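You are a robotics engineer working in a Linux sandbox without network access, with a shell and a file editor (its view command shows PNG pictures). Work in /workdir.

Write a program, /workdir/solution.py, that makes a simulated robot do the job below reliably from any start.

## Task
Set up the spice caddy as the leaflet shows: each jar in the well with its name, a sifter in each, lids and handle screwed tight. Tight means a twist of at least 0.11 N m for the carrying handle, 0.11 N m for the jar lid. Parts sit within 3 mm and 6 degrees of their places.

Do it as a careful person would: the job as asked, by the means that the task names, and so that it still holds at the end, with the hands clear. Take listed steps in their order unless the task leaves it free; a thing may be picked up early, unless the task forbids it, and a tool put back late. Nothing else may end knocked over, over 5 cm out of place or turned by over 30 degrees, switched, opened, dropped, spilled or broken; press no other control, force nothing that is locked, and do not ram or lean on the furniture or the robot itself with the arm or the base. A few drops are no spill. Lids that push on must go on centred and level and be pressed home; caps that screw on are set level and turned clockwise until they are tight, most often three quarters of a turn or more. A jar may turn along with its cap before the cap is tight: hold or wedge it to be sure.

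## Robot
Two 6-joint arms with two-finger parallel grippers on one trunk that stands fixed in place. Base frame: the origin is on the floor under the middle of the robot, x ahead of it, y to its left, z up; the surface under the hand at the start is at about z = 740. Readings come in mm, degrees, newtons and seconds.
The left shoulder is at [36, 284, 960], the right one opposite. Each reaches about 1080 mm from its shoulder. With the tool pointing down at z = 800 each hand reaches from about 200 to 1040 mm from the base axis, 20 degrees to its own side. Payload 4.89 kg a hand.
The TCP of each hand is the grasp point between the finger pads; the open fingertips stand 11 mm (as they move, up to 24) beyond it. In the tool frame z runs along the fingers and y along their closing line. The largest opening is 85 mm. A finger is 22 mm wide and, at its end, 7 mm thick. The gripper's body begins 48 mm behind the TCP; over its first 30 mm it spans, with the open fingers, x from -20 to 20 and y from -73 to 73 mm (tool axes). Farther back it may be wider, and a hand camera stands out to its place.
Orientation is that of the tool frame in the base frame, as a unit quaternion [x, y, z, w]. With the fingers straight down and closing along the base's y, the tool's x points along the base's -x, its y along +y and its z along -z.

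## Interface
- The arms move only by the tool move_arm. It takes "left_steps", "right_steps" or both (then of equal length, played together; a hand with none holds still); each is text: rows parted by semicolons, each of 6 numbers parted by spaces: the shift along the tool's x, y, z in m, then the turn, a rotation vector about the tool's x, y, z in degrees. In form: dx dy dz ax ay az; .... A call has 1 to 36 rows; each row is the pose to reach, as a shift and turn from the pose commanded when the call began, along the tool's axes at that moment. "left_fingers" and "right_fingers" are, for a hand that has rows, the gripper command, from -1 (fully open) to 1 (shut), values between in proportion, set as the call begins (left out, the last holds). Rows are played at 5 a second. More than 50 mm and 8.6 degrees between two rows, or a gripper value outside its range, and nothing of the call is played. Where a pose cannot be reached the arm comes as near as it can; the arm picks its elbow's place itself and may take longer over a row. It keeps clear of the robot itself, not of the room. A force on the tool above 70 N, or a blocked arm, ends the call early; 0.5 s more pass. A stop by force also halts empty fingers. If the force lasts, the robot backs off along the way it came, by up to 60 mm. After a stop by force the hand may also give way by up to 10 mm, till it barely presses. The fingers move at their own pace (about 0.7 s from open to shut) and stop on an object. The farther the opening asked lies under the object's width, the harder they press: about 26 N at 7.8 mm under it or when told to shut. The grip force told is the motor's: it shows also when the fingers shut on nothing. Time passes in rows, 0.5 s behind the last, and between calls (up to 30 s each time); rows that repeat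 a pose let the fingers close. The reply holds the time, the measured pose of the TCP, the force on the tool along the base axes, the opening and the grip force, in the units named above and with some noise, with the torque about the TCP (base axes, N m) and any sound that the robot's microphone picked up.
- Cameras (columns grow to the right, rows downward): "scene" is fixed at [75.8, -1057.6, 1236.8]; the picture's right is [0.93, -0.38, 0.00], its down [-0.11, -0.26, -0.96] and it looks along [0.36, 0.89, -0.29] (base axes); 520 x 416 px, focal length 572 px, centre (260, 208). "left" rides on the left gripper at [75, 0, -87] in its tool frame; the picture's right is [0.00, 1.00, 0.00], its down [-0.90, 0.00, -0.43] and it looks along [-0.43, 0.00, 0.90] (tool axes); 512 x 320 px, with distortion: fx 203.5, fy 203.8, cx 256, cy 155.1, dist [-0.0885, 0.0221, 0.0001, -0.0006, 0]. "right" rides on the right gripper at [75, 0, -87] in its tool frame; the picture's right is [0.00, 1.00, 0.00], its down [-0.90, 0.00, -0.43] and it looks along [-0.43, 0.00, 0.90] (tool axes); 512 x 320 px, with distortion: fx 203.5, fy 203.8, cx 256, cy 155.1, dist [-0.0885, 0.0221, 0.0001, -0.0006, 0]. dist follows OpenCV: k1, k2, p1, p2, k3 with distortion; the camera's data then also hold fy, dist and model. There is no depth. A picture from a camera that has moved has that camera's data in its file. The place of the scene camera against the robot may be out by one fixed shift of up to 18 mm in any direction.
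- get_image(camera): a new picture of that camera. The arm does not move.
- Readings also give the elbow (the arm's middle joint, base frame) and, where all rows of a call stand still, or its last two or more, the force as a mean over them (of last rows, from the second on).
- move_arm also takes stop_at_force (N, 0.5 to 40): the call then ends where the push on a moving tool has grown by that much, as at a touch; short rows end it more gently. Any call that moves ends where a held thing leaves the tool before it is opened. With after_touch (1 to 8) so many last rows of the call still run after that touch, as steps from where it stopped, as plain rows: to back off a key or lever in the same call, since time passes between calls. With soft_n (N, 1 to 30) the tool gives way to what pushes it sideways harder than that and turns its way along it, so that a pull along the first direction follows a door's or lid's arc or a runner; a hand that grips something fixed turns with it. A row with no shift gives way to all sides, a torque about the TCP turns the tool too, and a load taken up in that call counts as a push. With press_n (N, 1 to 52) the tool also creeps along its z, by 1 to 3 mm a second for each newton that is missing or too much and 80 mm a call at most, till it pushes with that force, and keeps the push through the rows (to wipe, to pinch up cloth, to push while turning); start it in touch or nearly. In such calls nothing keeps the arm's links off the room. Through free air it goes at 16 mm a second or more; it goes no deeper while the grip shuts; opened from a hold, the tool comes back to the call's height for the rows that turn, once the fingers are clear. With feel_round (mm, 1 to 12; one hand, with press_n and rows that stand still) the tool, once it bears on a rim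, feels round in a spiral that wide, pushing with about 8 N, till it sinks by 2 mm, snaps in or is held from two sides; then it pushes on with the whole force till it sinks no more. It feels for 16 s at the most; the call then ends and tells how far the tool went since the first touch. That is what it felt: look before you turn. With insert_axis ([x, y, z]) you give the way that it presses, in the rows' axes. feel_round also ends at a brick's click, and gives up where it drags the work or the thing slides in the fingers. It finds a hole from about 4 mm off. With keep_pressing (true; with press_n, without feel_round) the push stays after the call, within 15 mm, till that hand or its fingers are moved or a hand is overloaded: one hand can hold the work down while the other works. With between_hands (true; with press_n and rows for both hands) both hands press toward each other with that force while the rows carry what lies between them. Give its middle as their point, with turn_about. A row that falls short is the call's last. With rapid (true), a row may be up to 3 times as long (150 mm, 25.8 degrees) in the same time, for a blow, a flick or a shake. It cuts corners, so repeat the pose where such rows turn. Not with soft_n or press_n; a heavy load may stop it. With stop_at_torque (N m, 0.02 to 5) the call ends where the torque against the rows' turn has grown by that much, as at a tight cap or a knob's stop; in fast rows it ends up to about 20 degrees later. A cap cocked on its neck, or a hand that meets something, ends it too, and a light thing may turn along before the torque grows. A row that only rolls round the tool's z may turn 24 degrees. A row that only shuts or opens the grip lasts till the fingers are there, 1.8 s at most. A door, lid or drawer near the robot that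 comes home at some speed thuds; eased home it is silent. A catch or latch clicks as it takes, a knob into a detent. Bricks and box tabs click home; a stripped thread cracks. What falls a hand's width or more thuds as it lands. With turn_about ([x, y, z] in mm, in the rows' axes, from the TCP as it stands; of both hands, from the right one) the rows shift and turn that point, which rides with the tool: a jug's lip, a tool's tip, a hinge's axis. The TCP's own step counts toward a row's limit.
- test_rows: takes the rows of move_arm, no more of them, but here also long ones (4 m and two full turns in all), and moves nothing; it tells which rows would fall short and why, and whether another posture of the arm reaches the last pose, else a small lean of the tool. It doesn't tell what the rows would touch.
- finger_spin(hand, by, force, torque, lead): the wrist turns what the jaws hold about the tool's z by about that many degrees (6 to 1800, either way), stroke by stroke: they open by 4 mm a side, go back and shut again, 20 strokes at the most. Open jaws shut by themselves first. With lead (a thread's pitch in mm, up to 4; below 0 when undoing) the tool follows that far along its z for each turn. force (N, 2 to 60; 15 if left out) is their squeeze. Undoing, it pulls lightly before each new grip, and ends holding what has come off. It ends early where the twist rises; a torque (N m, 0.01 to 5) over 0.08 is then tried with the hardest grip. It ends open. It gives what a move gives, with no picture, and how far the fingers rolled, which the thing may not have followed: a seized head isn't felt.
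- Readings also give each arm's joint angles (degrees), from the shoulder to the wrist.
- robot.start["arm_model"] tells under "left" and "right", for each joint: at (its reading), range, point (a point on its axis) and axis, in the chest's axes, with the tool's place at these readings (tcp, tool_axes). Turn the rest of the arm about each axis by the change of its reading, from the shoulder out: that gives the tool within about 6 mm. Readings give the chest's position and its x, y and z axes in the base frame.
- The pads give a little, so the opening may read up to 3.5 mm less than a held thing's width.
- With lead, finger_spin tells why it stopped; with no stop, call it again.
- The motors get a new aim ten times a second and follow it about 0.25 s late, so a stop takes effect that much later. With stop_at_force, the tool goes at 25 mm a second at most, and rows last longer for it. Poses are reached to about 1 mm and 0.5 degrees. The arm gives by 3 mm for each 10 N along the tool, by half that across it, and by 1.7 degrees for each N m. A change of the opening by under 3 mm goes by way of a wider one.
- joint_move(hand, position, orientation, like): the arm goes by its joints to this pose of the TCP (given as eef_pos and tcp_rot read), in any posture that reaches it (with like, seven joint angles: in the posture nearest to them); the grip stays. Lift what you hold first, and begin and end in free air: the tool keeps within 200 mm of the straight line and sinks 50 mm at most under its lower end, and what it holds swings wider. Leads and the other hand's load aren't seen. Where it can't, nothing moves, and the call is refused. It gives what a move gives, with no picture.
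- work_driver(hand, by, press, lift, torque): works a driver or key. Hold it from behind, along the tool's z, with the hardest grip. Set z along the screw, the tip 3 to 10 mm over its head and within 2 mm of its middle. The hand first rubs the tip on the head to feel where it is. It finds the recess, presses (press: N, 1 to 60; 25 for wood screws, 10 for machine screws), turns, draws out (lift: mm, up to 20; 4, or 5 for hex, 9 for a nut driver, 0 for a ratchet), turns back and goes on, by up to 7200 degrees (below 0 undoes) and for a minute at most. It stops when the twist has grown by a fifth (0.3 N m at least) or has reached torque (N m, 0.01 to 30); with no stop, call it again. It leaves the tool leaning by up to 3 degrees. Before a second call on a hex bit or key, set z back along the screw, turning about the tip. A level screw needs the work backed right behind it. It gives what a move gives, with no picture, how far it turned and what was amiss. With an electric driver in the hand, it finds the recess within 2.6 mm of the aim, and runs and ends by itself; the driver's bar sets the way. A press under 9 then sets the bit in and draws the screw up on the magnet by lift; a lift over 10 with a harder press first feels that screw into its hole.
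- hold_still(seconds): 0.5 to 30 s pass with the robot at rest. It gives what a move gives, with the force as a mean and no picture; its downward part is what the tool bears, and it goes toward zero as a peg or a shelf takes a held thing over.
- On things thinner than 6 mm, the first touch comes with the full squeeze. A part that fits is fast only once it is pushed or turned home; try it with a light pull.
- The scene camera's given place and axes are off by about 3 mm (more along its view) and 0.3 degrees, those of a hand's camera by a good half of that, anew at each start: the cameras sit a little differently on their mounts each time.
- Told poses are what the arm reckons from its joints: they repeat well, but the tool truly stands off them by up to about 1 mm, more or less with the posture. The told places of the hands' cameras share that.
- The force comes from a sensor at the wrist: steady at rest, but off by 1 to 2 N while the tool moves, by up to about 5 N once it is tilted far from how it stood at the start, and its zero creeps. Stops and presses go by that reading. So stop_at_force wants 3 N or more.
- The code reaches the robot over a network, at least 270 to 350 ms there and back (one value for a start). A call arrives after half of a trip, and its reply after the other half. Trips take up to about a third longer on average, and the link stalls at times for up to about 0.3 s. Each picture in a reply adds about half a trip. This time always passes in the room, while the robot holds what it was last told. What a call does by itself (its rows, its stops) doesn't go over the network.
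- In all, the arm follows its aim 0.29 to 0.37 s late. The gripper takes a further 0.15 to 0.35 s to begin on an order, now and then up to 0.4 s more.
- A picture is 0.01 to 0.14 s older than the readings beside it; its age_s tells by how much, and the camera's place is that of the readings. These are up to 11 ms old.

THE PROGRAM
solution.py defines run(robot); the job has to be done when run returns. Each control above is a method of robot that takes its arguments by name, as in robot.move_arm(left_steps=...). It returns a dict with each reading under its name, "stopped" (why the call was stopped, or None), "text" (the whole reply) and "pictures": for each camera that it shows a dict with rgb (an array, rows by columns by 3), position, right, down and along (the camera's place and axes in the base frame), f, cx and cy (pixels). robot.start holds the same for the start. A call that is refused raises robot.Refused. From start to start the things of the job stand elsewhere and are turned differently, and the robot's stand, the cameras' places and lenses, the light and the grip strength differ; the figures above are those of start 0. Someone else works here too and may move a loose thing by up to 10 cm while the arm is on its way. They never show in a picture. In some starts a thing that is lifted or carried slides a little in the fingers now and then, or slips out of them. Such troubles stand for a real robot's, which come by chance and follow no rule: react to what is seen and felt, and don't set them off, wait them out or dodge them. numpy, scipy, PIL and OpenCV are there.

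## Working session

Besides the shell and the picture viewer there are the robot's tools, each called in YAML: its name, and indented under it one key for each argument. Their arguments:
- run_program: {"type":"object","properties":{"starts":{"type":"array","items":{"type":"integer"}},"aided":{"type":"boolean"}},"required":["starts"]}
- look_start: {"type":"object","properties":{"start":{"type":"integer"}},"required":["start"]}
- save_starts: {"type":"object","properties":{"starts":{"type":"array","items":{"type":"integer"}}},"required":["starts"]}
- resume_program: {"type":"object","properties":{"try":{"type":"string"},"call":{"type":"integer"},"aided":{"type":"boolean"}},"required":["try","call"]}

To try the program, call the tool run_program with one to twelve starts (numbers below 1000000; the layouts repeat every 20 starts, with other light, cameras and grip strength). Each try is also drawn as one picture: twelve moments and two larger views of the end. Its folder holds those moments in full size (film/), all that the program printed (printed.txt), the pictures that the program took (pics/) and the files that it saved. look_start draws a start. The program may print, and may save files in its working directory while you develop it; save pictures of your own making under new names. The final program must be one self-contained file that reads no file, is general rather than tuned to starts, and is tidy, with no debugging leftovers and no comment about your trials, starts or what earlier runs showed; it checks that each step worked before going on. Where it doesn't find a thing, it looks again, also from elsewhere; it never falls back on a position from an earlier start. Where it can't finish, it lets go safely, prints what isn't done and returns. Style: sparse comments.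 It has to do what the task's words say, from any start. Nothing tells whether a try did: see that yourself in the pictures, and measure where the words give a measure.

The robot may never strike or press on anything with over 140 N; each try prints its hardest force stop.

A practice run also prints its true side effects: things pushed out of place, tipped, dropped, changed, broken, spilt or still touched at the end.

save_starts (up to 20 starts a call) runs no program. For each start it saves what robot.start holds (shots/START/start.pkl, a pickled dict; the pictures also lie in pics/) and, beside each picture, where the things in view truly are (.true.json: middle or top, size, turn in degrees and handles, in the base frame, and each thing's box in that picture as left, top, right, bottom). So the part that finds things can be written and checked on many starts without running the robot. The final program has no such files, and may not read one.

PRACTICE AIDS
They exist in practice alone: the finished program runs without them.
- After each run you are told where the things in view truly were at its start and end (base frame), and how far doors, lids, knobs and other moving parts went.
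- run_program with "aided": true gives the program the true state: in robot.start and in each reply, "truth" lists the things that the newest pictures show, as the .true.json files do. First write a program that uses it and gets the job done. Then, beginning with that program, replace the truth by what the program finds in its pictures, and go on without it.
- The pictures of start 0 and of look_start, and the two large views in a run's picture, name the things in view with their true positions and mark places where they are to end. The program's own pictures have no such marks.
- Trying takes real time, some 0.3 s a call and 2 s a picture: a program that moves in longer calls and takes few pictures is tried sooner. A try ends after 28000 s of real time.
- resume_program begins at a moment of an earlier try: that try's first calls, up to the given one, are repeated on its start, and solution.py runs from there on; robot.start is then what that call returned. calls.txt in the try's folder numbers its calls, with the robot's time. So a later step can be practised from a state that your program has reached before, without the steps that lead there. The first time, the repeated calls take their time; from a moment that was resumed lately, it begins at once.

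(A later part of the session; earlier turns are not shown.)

View /tmp/a.png

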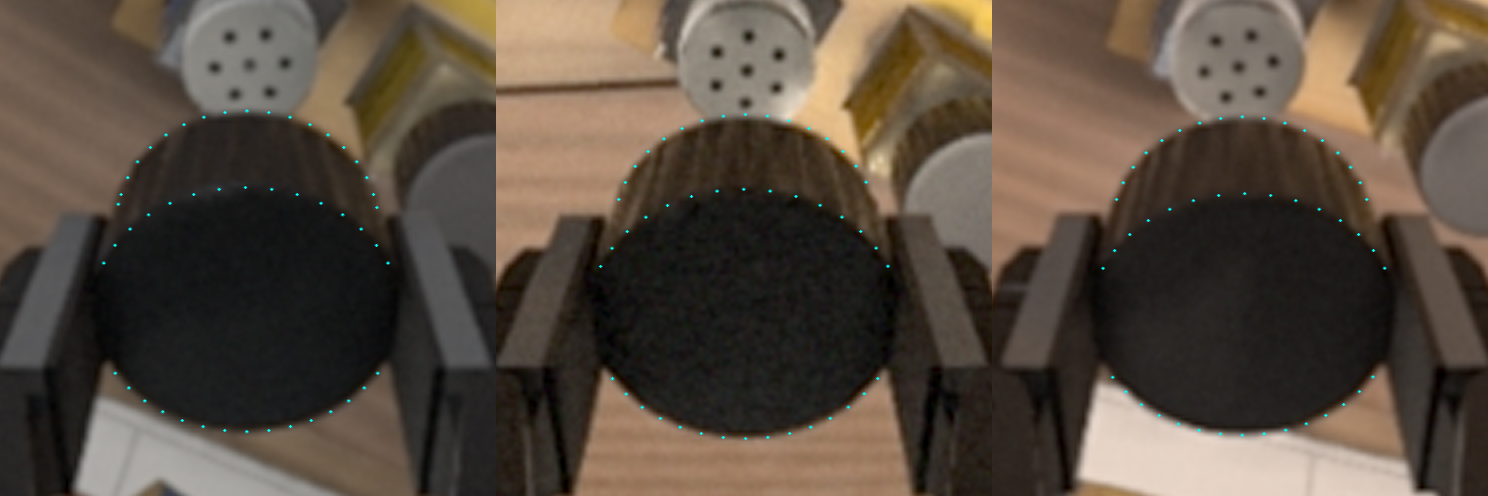

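```bash
cd /workdir/dev; wc -l p*.py; cat p1_shapes.py p2_views.py
```

```text
  304 p1_shapes.py
  206 p2_views.py
  342 p3_world.py
  188 p4_arm.py
  651 p5_job.py
 1691 total
"""Sets up the spice caddy in the leaflet's order: handle, jars, sifters, lids.

Lengths are in mm and angles in degrees. Poses are 4 x 4 matrices in the base frame.
"""
import collections
import copy
import functools
import itertools

import cv2
import numpy as np
from scipy.spatial.transform import Rotation

TABLE_Z = 740.0
BOARD_Z = 752.0
HANDS = ("left", "right")
UP = np.array([0.0, 0.0, 1.0])
DOWN = np.diag([-1.0, 1.0, -1.0])
WELLS = {"pepper": 126.0, "garlic": 52.0, "chives": -52.0, "paprika": -126.0}
LABELS = {"pepper": "blue", "garlic": "yellow", "chives": "green", "paprika": "red"}
CONTENTS = {"pepper": "dark", "garlic": "pale", "chives": "green", "paprika": "red"}
DEBUG = {'clock': 0, 'shots': [], 'truth': None, 'on': False}  #D
np.set_printoptions(suppress=True, precision=1, linewidth=200, floatmode='fixed')  #D
def note(*a):  #D
    if DEBUG['on']: print('%5.0f' % DEBUG['clock'], *a, file=open('log.txt', 'a'))  #D


# ---------------------------------------------------------------- geometry

def unit(v):
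    return v / (np.linalg.norm(v, axis=-1, keepdims=True) + 1e-12)


def turn(vector):
    return cv2.Rodrigues(np.radians(np.asarray(vector, float)))[0]


def turn_vector(matrix):
    return Rotation.from_matrix(matrix[:3, :3]).as_rotvec(degrees=True)


def heading(angle):
    return turn(UP * angle)[:, 0]


def bearing(v):
    return np.degrees(np.arctan2(v[1], v[0]))


def angle_between(a, b):
    return np.degrees(np.arccos(np.clip(unit(a) @ unit(b), -1, 1)))


def wrap(angle, period=360.0):
    return (angle + period / 2) % period - period / 2


def pose_of(position=(0, 0, 0), rotation=np.eye(3)):
    pose = np.eye(4)
    pose[:3, :3], pose[:3, 3] = rotation, position
    return pose


def inverse(pose):
    return pose_of(-pose[:3, 3] @ pose[:3, :3], pose[:3, :3].T)


def shifted(pose, by):
    return pose_of(pose[:3, 3] + by, pose[:3, :3])


def mismatch(a, b):
    """How far two poses are apart, a degree counting as a millimetre."""
    return np.linalg.norm(a[:3, 3] - b[:3, 3]) + np.linalg.norm(turn_vector(a[:3, :3].T @ b[:3, :3]))


def apply(pose, points):
    return np.asarray(points) @ pose[:3, :3].T + pose[:3, 3]


def grid(*axes):
    return np.stack(np.meshgrid(*axes, indexing="ij"), -1).reshape(-1, len(axes)).astype(float)


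def first(entry):
    return entry[0]


def second(entry):
    return entry[1]


class Solid:
    """A box, or a cylinder about its z axis."""

    def __init__(self, pose, half, is_round=False, colour=None):
        self.pose, self.half = pose, np.asarray(half, float)
        self.is_round, self.colour = is_round, colour

    def placed(self, pose):
        return Solid(pose @ self.pose, self.half, self.is_round, self.colour)

    def local(self, points):
        return (points - self.pose[:3, 3]) @ self.pose[:3, :3]

    def surface(self, step):
        counts = np.ceil(2 * self.half / step).astype(int) + 1
        points = grid(*(np.linspace(-1, 1, count) for count in counts))
        points = points[np.abs(points).max(1) > 0.999]
        if self.is_round:
            points[:, :2] = unit(points[:, :2]) * np.abs(points[:, :2]).max(1, keepdims=True)
        return apply(self.pose, points * self.half)

    def distance(self, points):
        p = np.abs(self.local(points))
        if self.is_round:
            over = np.stack([np.hypot(p[:, 0], p[:, 1]), p[:, 2]], 1) - self.half[1:]
        else:
            over = p - self.half
        return np.linalg.norm(np.maximum(over, 0), axis=1) + np.minimum(over.max(1), 0)

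    def entry(self, eye, points, grow=0.0):
        """The share of the way from eye to each point at which the solid is met, else inf."""
        start, half = self.local(eye), self.half + grow
        way = self.local(points) - start + 1e-9
        a, b = (-half - start) / way, (half - start) / way
        near, far = np.minimum(a, b).max(1), np.maximum(a, b).min(1)
        if self.is_round:
            square = (way[:, :2] ** 2).sum(1)
            middle = -(way[:, :2] @ start[:2]) / square
            spread = middle ** 2 - (start[:2] @ start[:2] - half[0] ** 2) / square
            spread = np.sqrt(np.maximum(spread, 0))
            near, far = np.maximum(near, middle - spread), np.minimum(far, middle + spread)
        return np.where((near < far) & (far > 0), near, np.inf)


def box(x, y, z, colour=None):
    low, high = np.sort([x, y, z]).T
    return Solid(pose_of((low + high) / 2), (high - low) / 2, False, colour)


def cylinder(radius, z0, z1, colour=None):
    return Solid(pose_of(UP * (z0 + z1) / 2), (radius, radius, abs(z1 - z0) / 2), True, colour)


def link(a, b, width, thickness):
    """A bar between two (y, z) points."""
    a, b = np.r_[0.0, a], np.r_[0.0, b]
    axis = unit(b - a)
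    rotation = np.stack([[1, 0, 0], np.cross(axis, [1, 0, 0]), axis], 1)
    half = (width / 2, thickness / 2, (np.linalg.norm(b - a) + thickness) / 2)
    return Solid(pose_of((a + b) / 2, rotation), half)


def hidden(solids, eye, points, grow):
    covered = np.zeros(len(points), bool)
    for solid in solids:
        covered |= solid.entry(eye, points, grow) < 1
    return covered


# ---------------------------------------------------------------- shapes
# An edge is a row of: point, tangent, direction toward its lighter side (zero if unknown).

def line(a, b, lighter=(0, 0, 0), step=3.0):
    a, b = np.asarray(a, float), np.asarray(b, float)
    count = max(int(np.linalg.norm(b - a) / step), 2)
    points = np.linspace(a, b, count + 1)[1:-1]
    return np.hstack([points, np.tile(np.r_[unit(b - a), lighter], (len(points), 1))])


def loop(corners, step=3.0):
    return np.vstack([line(a, b, step=step) for a, b in zip(corners, np.roll(corners, 1, 0))])


def rectangle(x, y, z, half_x, half_y, step=3.0):
    signs = ((1, 1), (1, -1), (-1, -1), (-1, 1))
    return loop([(x + i * half_x, y + j * half_y, z) for i, j in signs], step)


def circle(radius, z, lighter=0, centre=(0, 0), count=40):
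    angles = np.linspace(0, 2 * np.pi, count, endpoint=False)
    out = np.stack([np.cos(angles), np.sin(angles), 0 * angles], 1)
    return np.hstack([out * radius + (*centre, z), np.cross(UP, out), out * lighter])


def turned(edges, angle):
    return (edges.reshape(-1, 3) @ turn(UP * angle).T).reshape(edges.shape)


class Shape:
    """solids are what is seen, hull is what is touched. tone: the outside is lighter (1) or darker (-1)."""

    def __init__(self, solids, edges, hull=None, tone=0):
        self.solids, self.hull = solids, hull or solids
        self.edges, self.tone = np.vstack(edges), tone
        self.colours = tuple(sorted({solid.colour for solid in solids if solid.colour}))

    def skin(self):
        return np.vstack([solid.surface(8) for solid in self.hull])

    def outline(self, eye):
        """The edges that show from a place in the shape's own frame."""
        edges = [self.edges]
        reach = np.hypot(eye[0], eye[1])
        for solid in self.solids:
            radius, _, half = solid.half
            if solid.is_round and reach > 1.3 * radius:
                for side in (-1, 1):
                    out = heading(bearing(eye) + side * np.degrees(np.arccos(radius / reach)))
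                    middle = solid.pose[:3, 3] + out * radius
                    edges.append(line(middle - UP * half, middle + UP * half, out * self.tone))
        edges = np.vstack(edges)
        return edges[~hidden(self.solids, eye, edges[:, :3], -0.15)]


class HandleShape(Shape):
    def __init__(self):
        solids = [cylinder(16, 50, 70, "bamboo"), cylinder(6, -61, 45), cylinder(10, -75, -61)]
        super().__init__(solids, [circle(10, -75, count=24), circle(10, -61, count=24)], [cylinder(16, 45, 75)] + solids[1:])

    def outline(self, eye):
        """Adds the outline of the knob, whose rims are rounded."""
        sight = unit(UP * 60 - eye)
        side = unit(np.cross(sight, UP + 1e-6))
        out = circle(1, 0, count=48)[:, :2] @ [side, np.cross(sight, side)]
        for _ in range(3):
            points = UP * (60 + 10 * np.sign(out[:, 2:])) + 11 * unit(out * (1, 1, 0)) + 5 * out
            sight = unit(points - eye)
            out = unit(out - sight * (out * sight).sum(1, keepdims=True))
        rest = super().outline(eye)
        rest = rest[~hidden([cylinder(14.5, 46.5, 73.5)], eye, rest[:, :3], 0)]
        return np.vstack([rest, np.hstack([points, np.cross(sight, out), 0 * out])])


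def caddy_shape():
    """Its origin is the middle of the top face."""
    edges = [rectangle(0, 0, -1.5, 161.65, 39.65, 4)]
    solids = [box((-161.6, 161.6), (-39.6, 39.6), (-35, -1.5), "bamboo")]
    for spice, x in WELLS.items():
        edges.append(rectangle(x, 0, 0, 22.5, 22.5, 4))
        if LABELS[spice] != "yellow":
            edges.append(rectangle(x, -31.35, 0.4, 25.85, 5.15, 2.5))
        solids.append(box((x - 26, x + 26), (-37, -26), (-1, 0.3), LABELS[spice]))
        solids.append(box((x - 26, x + 26), (-39.7, -39), (-28.5, -6.5), LABELS[spice]))
    return Shape(solids, edges, [box((-162, 162), (-40, 40), (-35, 0)), cylinder(3, 0, 12)])


def jar_shape(spice):
    solids = [box((-20, 20), (-20, 20), (-47, 26), CONTENTS[spice]), cylinder(14, 26, 33, CONTENTS[spice])]
    edges = [circle(17.5, 50, -1), circle(15, 50, 1), circle(14, 33, count=24)]
    side = np.vstack([loop([(22, -19, -15.5), (22, 19, -15.5), (22, 19, 18.5), (22, -19, 18.5)]),
                      line((20, -18, -47), (20, 18, -47)), line((20, -18, 26), (20, 18, 26)),
                      line((19.9, 19.9, -47), (19.9, 19.9, -15), step=6)])
    for angle in (0, 90, 180, 270):
        label = box((21, 22), (-19, 19), (-15.5, 18.5), LABELS[spice])
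        solids.append(label.placed(pose_of(rotation=turn(UP * angle))))
        edges.append(turned(side, angle))
    return Shape(solids, edges, [box((-22, 22), (-22, 22), (-50, 31)), cylinder(17.5, 31, 50)])


def sifter_shape():
    edges = [circle(17.5, 7, -1), circle(17.5, -1, -1), circle(14.25, -7, -1, count=20)]
    return Shape([cylinder(17.5, -1, 7, "white"), cylinder(14.25, -7, -1, "white")], edges, tone=-1)


def lid_shape():
    return Shape([cylinder(22, -12, 12, "dark")], [circle(22, 12), circle(22, -12)])


def board_shape():
    return Shape([box((-140, 140), (-360, 360), (-12, 0))], [rectangle(0, 0, -0.5, 140, 360, 6)])


def tip_depth(width):
    """How far the fingertips stand beyond the TCP at an opening."""
    return np.sqrt(57.15 ** 2 - (width / 2 - 5) ** 2) - 32.3


def pad_shape():
    """The outline of the open pads as the hand's camera sees it."""
    tip, edges = tip_depth(85), []
    for s in (-1, 1):
        edges += [line((10, 42.5 * s, tip - 2.7), (10, 49.5 * s, tip - 2.7), UP, 0.8)[1:-1],
                  line((8, 42.5 * s, tip), (-8, 42.5 * s, tip), (0, -s, 0), 2),
                  line((-11, 42.5 * s, tip - 5), (-11, 42.5 * s, tip - 37.5), (0, -s, 0), 2)]
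    return Shape([], edges)


@functools.lru_cache(None)
def gripper_solids(width):
    half, tip = width / 2, tip_depth(width)
    swing = 41.1 - np.degrees(np.arcsin((half - 5) / 57.15))
    elbow = np.array([30.6, -83.1]) + (turn(UP * swing) @ [31.5, -4.1, 0])[:2]
    knuckle, heel = (half + 7.7, tip - 44.3), (half + 25.6, tip - 50.8)
    solids = [box((-20, 20), (-40, 40), (-100, -68)), box((-38, 38), (-36, 36), (-100, -80)),
              cylinder(40, -190, -100), box((-55, -28), (-20, 20), (-120, -83))]
    for s in (-1, 1):
        solids += [box((-11, 11), (half * s, (half + 7) * s), (tip - 37.5, tip)),
                   box((-8, 8), ((half + 7) * s, (half + 14) * s), (tip - 44, tip - 6))]
        for a, b, size in (((12.7, -76.6), knuckle, 39), (knuckle, heel, 27), (heel, elbow, 27), (elbow, (30.6, -83.1), 27)):
            solids.append(link((a[0] * s, a[1]), (b[0] * s, b[1]), size, 12))
    return solids
from p1_shapes import *  #D


# ---------------------------------------------------------------- pictures

NOMINAL_MOUNT = pose_of((75, 0, -87), np.stack([[0, 1, 0], [-0.9029, 0, -0.4299], [-0.4299, 0, 0.9029]], 1))

PALM_ROW = 276
NARROW = (3, 3, 2, 2, 1.5, 1.2, 1, 1)
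# Name, weight, middle and spread of (warmth, greenness, lightness), in logs, against the table's wood.
COLOURS = (
    ("wood", 1.63, (0.04, 0.01, -0.50), (0.059, 0.043, 0.40)),
    ("wood", 2.46, (-0.01, -0.06, -0.03), (0.050, 0.014, 0.14)),
    ("wood", 1.91, (0.02, 0.02, 0.10), (0.042, 0.015, 0.15)),
    ("bamboo", 0.45, (0.43, 0.24, -0.45), (0.150, 0.080, 0.32)),
    ("bamboo", 0.29, (0.32, 0.23, 0.21), (0.047, 0.033, 0.17)),
    ("bamboo", 0.26, (0.20, 0.20, 0.46), (0.074, 0.048, 0.11)),
    ("pale", 0.32, (0.15, 0.16, -0.45), (0.129, 0.065, 0.21)),
    ("pale", 0.68, (-0.06, 0.14, 0.41), (0.116, 0.067, 0.20)),
    ("dark", 0.32, (-0.13, -0.04, -1.08), (0.171, 0.055, 0.38)),
    ("dark", 0.68, (-0.34, -0.03, -0.27), (0.059, 0.016, 0.31)),
    ("white", 0.41, (-0.34, 0.01, 0.19), (0.043, 0.018, 0.36)),
    ("white", 0.59, (-0.38, 0.00, 0.76), (0.041, 0.016, 0.10)),
    ("red", 0.61, (0.43, -0.48, -0.57), (0.262, 0.192, 0.43)),
    ("red", 0.39, (0.56, -0.66, 0.06), (0.059, 0.126, 0.10)),
    ("green", 0.71, (-0.10, 0.64, -0.53), (0.130, 0.270, 0.42)),
    ("green", 0.29, (-0.22, 0.95, 0.08), (0.061, 0.094, 0.10)),
    ("blue", 1.00, (-0.95, -0.19, -0.38), (0.200, 0.035, 0.49)),
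    ("yellow", 0.49, (1.21, 0.99, -0.75), (0.162, 0.136, 0.21)),
    ("yellow", 0.51, (0.73, 0.72, 0.13), (0.195, 0.125, 0.43)),
)


def colour_features(image):
    red, green, blue = cv2.split(np.log(cv2.GaussianBlur(np.asarray(image, np.float32), (0, 0), 0.7) + 6))
    return np.stack([red - blue, 2 * green - red - blue, (red + green + blue) / 3])


class View:
    """A picture of a hand's camera. The camera's axes are right, down and along."""

    def __init__(self, picture, width, mount=NOMINAL_MOUNT, wood=None):
        self.image = np.asarray(picture["rgb"], np.float32)
        axes = np.stack([picture[name] for name in ("right", "down", "along")], 1)
        self.tool = pose_of(picture["position"], turn(turn_vector(axes))) @ inverse(NOMINAL_MOUNT)
        self.pose = self.tool @ mount
        self.focal = np.array([picture["f"], picture.get("fy", picture["f"])])
        self.centre = np.array([picture["cx"], picture["cy"]]) - 0.5
        self.distortion = picture.get("dist", np.zeros(5))
        self.wood, self.masks = wood, None
        self.blockers = [solid.placed(self.tool) for solid in gripper_solids(round(width))]

    @property
    def eye(self):
        return self.pose[:3, 3]

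    def colours(self):
        """For each colour, how likely each pixel is of it."""
        features, odds = colour_features(self.image), {}
        for name, weight, middle, spread in COLOURS:
            far = sum(((f - float(w + m)) / s) ** 2 for f, w, m, s in zip(features, self.wood, middle, spread))
            odds[name] = odds.get(name, 1e-6) + float(weight / np.prod(spread)) * (1 + far / 12) ** -8
        total = sum(odds.values())
        return {name: (255 * part / total).astype(np.uint8) for name, part in odds.items()}

    def rays(self):
        """The lines of sight of the picture at half its size."""
        rows, columns = self.image.shape[:2]
        pixels = (grid(np.arange(0.5, rows, 2), np.arange(0.5, columns, 2))[:, ::-1] - self.centre) / self.focal
        flat = cv2.undistortPoints(pixels[:, None].copy(), np.eye(3), np.asarray(self.distortion))[:, 0]
        return (unit(np.column_stack([flat, np.ones(len(flat))])) @ self.pose[:3, :3].T).astype(np.float32)

    def cover(self, solids, grow=2.0):
        """The pixels whose lines of sight meet any of the solids above the table."""
        met = np.zeros(len(self.rays), bool)
        for solid in solids:
            way = solid.pose[:3, 3] - self.eye
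            clear = way @ way - np.sum((solid.half + grow) ** 2)
            near = ~met & (self.rays @ way.astype(np.float32) > (np.sqrt(clear) if clear > 0 else -np.inf))
            if near.any():
                rays = self.rays[near]
                ends = self.eye + rays * (self.eye[2] - TABLE_Z + 5) / np.maximum(-rays[:, 2:], 0.05)
                met[near] = solid.entry(self.eye, ends, grow) < 1
        return met.reshape(len(self.image) // 2, -1).repeat(2, 0).repeat(2, 1)

    def free(self):
        free = ~self.cover(self.blockers)
        free[PALM_ROW:] = False
        return free

    def project(self, points):
        p = (points - self.eye) @ self.pose[:3, :3]
        depth = np.maximum(p[..., 2], 1e-3)
        x, y = np.clip(p[..., 0] / depth, -3, 3), np.clip(p[..., 1] / depth, -3, 3)
        k1, k2, p1, p2 = self.distortion[:4]
        r = x * x + y * y
        gain = 1 + k1 * r + k2 * r * r
        bent = [x * gain + 2 * p1 * x * y + p2 * (r + 2 * x * x), y * gain + p1 * (r + 2 * y * y) + 2 * p2 * x * y]
        return np.stack(bent, -1) * self.focal + self.centre

    def shows(self, points, solids=(), grow=2.0):
        pixels = self.project(points)
        inside = ((pixels > 3) & (pixels < (self.image.shape[1] - 4, PALM_ROW))).all(1)
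        inside[inside] = ~hidden([*self.blockers, *solids], self.eye, points[inside], grow)
        return inside


def sample(image, pixels, border=cv2.BORDER_REPLICATE):
    return cv2.remap(image, pixels.astype(np.float32), None, cv2.INTER_LINEAR, borderMode=border)


def visible_edges(shape, pose, view, others):
    edges = shape.outline(apply(inverse(pose), view.eye))
    return edges[view.shows(apply(pose, edges[:, :3]), others)]


def edge_profiles(view, pose, edges, offsets):
    """The contrast at offsets (pixels) across each edge, and the edges' normals in the picture."""
    points = apply(pose, edges[:, :3])
    pixels = view.project(points)
    tangent = unit(view.project(points + 0.1 * edges[:, 3:6] @ pose[:3, :3].T) - pixels)
    normal = tangent[:, ::-1] * (1, -1)
    lighter = np.sign(((view.project(points + 0.1 * edges[:, 6:] @ pose[:3, :3].T) - pixels) * normal).sum(1))
    places = pixels[:, None] + offsets[:, None] * normal[:, None]
    before, after = (sum(sample(view.image, places + (side * normal + along * tangent)[:, None])
                         for along in (-1, 0, 1)) / 3 for side in (-0.7, 0.7))
    change, level = after - before, (after + before) / 2 + 12
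    brightness = (change * unit(level)).sum(2)
    tint = np.linalg.norm(change - brightness[..., None] * unit(level), axis=2)
    contrast = np.hypot(brightness, 2.5 * tint) / np.linalg.norm(level.mean(1), axis=1)[:, None]
    contrast[change[..., 2] * lighter[:, None] < 0] = 0
    return contrast, normal


def match_edges(view, pose, edges, spread):
    """For each edge: its distance (pixels) to the likeliest one in the picture, a weight and the normal."""
    offsets = np.arange(-np.ceil(2 * spread + 1), np.ceil(2 * spread + 1) + 0.1, 0.5)
    contrast, normal = edge_profiles(view, pose, edges, offsets)
    left, middle, right = contrast[:, :-2], contrast[:, 1:-1], contrast[:, 2:]
    merit = middle * ((middle >= left) & (middle > right)) * np.exp(-0.5 * (offsets[1:-1] / spread) ** 2)
    best = np.arange(len(edges)), merit.argmax(1)
    a, b, c = left[best], middle[best], right[best]
    gap = offsets[best[1] + 1] + 0.25 * np.clip((c - a) / np.maximum(2 * b - a - c, 1e-6), -1, 1)
    return gap, (merit[best] > 0) * b ** 2 / (b ** 2 + 0.15 ** 2), normal


def fit(shape, pose, views, freedom, others=(), axes=np.eye(3), spreads=NARROW):
    """Moves a pose until the shape's edges lie on those of the pictures.

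    freedom holds the expected errors of the pose along and about the given axes.
    Returns the pose, the share of edges that agree and the number of edges in sight.
    """
    stiffness = np.diag(1 / np.square(freedom))
    moved, agree = np.zeros(6), np.zeros(0)
    for number, spread in enumerate(spreads):
        if number % 4 == 0:
            seen = [(view, visible_edges(shape, pose, view, others)) for view in views]
            seen = [(view, edges) for view, edges in seen if len(edges) > 3]
        if not seen:
            return pose, 0.0, 0
        rows = []
        for view, edges in seen:
            gap, weight, normal = match_edges(view, pose, edges, spread)
            points = apply(pose, edges[:, :3])
            slope = ((view.project(points[:, None] + 0.1 * np.eye(3)) - view.project(points)[:, None])
                     * normal[:, None]).sum(2) / 0.1
            across = np.linalg.norm(np.cross(unit(points - view.eye), edges[:, 3:6] @ pose[:3, :3].T), axis=1)
            lever = np.radians(np.cross(points - pose[:3, 3], slope))
            rows.append(np.column_stack([slope @ axes, lever @ axes, gap, weight * across, across]))
        rows = np.vstack(rows)
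        slope, gap, weight, step = rows[:, :6], rows[:, 6], rows[:, 7], np.zeros(6)
        for _ in range(4):
            trust = weight / (1 + ((gap - slope @ step) / (0.7 * spread)) ** 2) ** 2
            step = np.linalg.solve(slope.T * trust @ slope + stiffness, slope.T * trust @ gap - stiffness @ moved)
        moved += step
        pose = pose_of(pose[:3, 3] + axes @ step[:3], turn(axes @ step[3:]) @ pose[:3, :3])
        agree = weight * np.exp(-0.5 * ((gap - slope @ step) / 0.8) ** 2)
    return pose, agree.sum() / rows[:, 8].sum(), len(agree)


def fit_holes(pose, view, reach=5.0):
    """Shifts a sifter in its own plane onto the holes in the picture. Returns the pose and how dark they are."""
    light = np.log(cv2.GaussianBlur(view.image.mean(2), (0, 0), 1.0) + 6)
    dark = cv2.morphologyEx(light, cv2.MORPH_BLACKHAT, np.ones((9, 9))) * view.free()
    steps = np.arange(-reach, reach + 0.1, 0.25)
    shifts, found = grid(steps, steps, [0]), []
    for angle in range(0, 60, 3):
        holes = np.array([7 * UP] + [7 * UP + 9.6 * heading(angle + 60 * i) for i in range(6)])
        values = sample(dark, view.project(apply(pose, shifts[:, None] + holes)), cv2.BORDER_CONSTANT)
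        merit = np.sqrt(values).sum(1)
        found.append((merit.max(), shifts[merit.argmax()], holes))
    _, shift, holes = max(found, key=first)
    pose = pose @ pose_of(shift)
    at, between = (sample(dark, view.project(apply(pose, points))[None])[0] for points in (holes, (holes[0] + holes[1:]) / 2))
    return pose, np.median(at) - np.median(between)


def calibrate(pictures):
    """A camera's pose on its hand, from the open finger pads, and the colour it gives the table."""
    view = View(dict(pictures[0], rgb=np.mean([p["rgb"] for p in pictures], 0)), 85)
    view.pose, view.blockers = NOMINAL_MOUNT, []
    pads = fit(pad_shape(), np.eye(4), [view], (3, 3, 3, 0.2, 0.02, 0.2))[0]
    above_fingers = np.vstack([p["rgb"][:len(p["rgb"]) * 11 // 20] for p in pictures])
    return inverse(pads) @ NOMINAL_MOUNT, np.median(colour_features(above_fingers), (1, 2))
```

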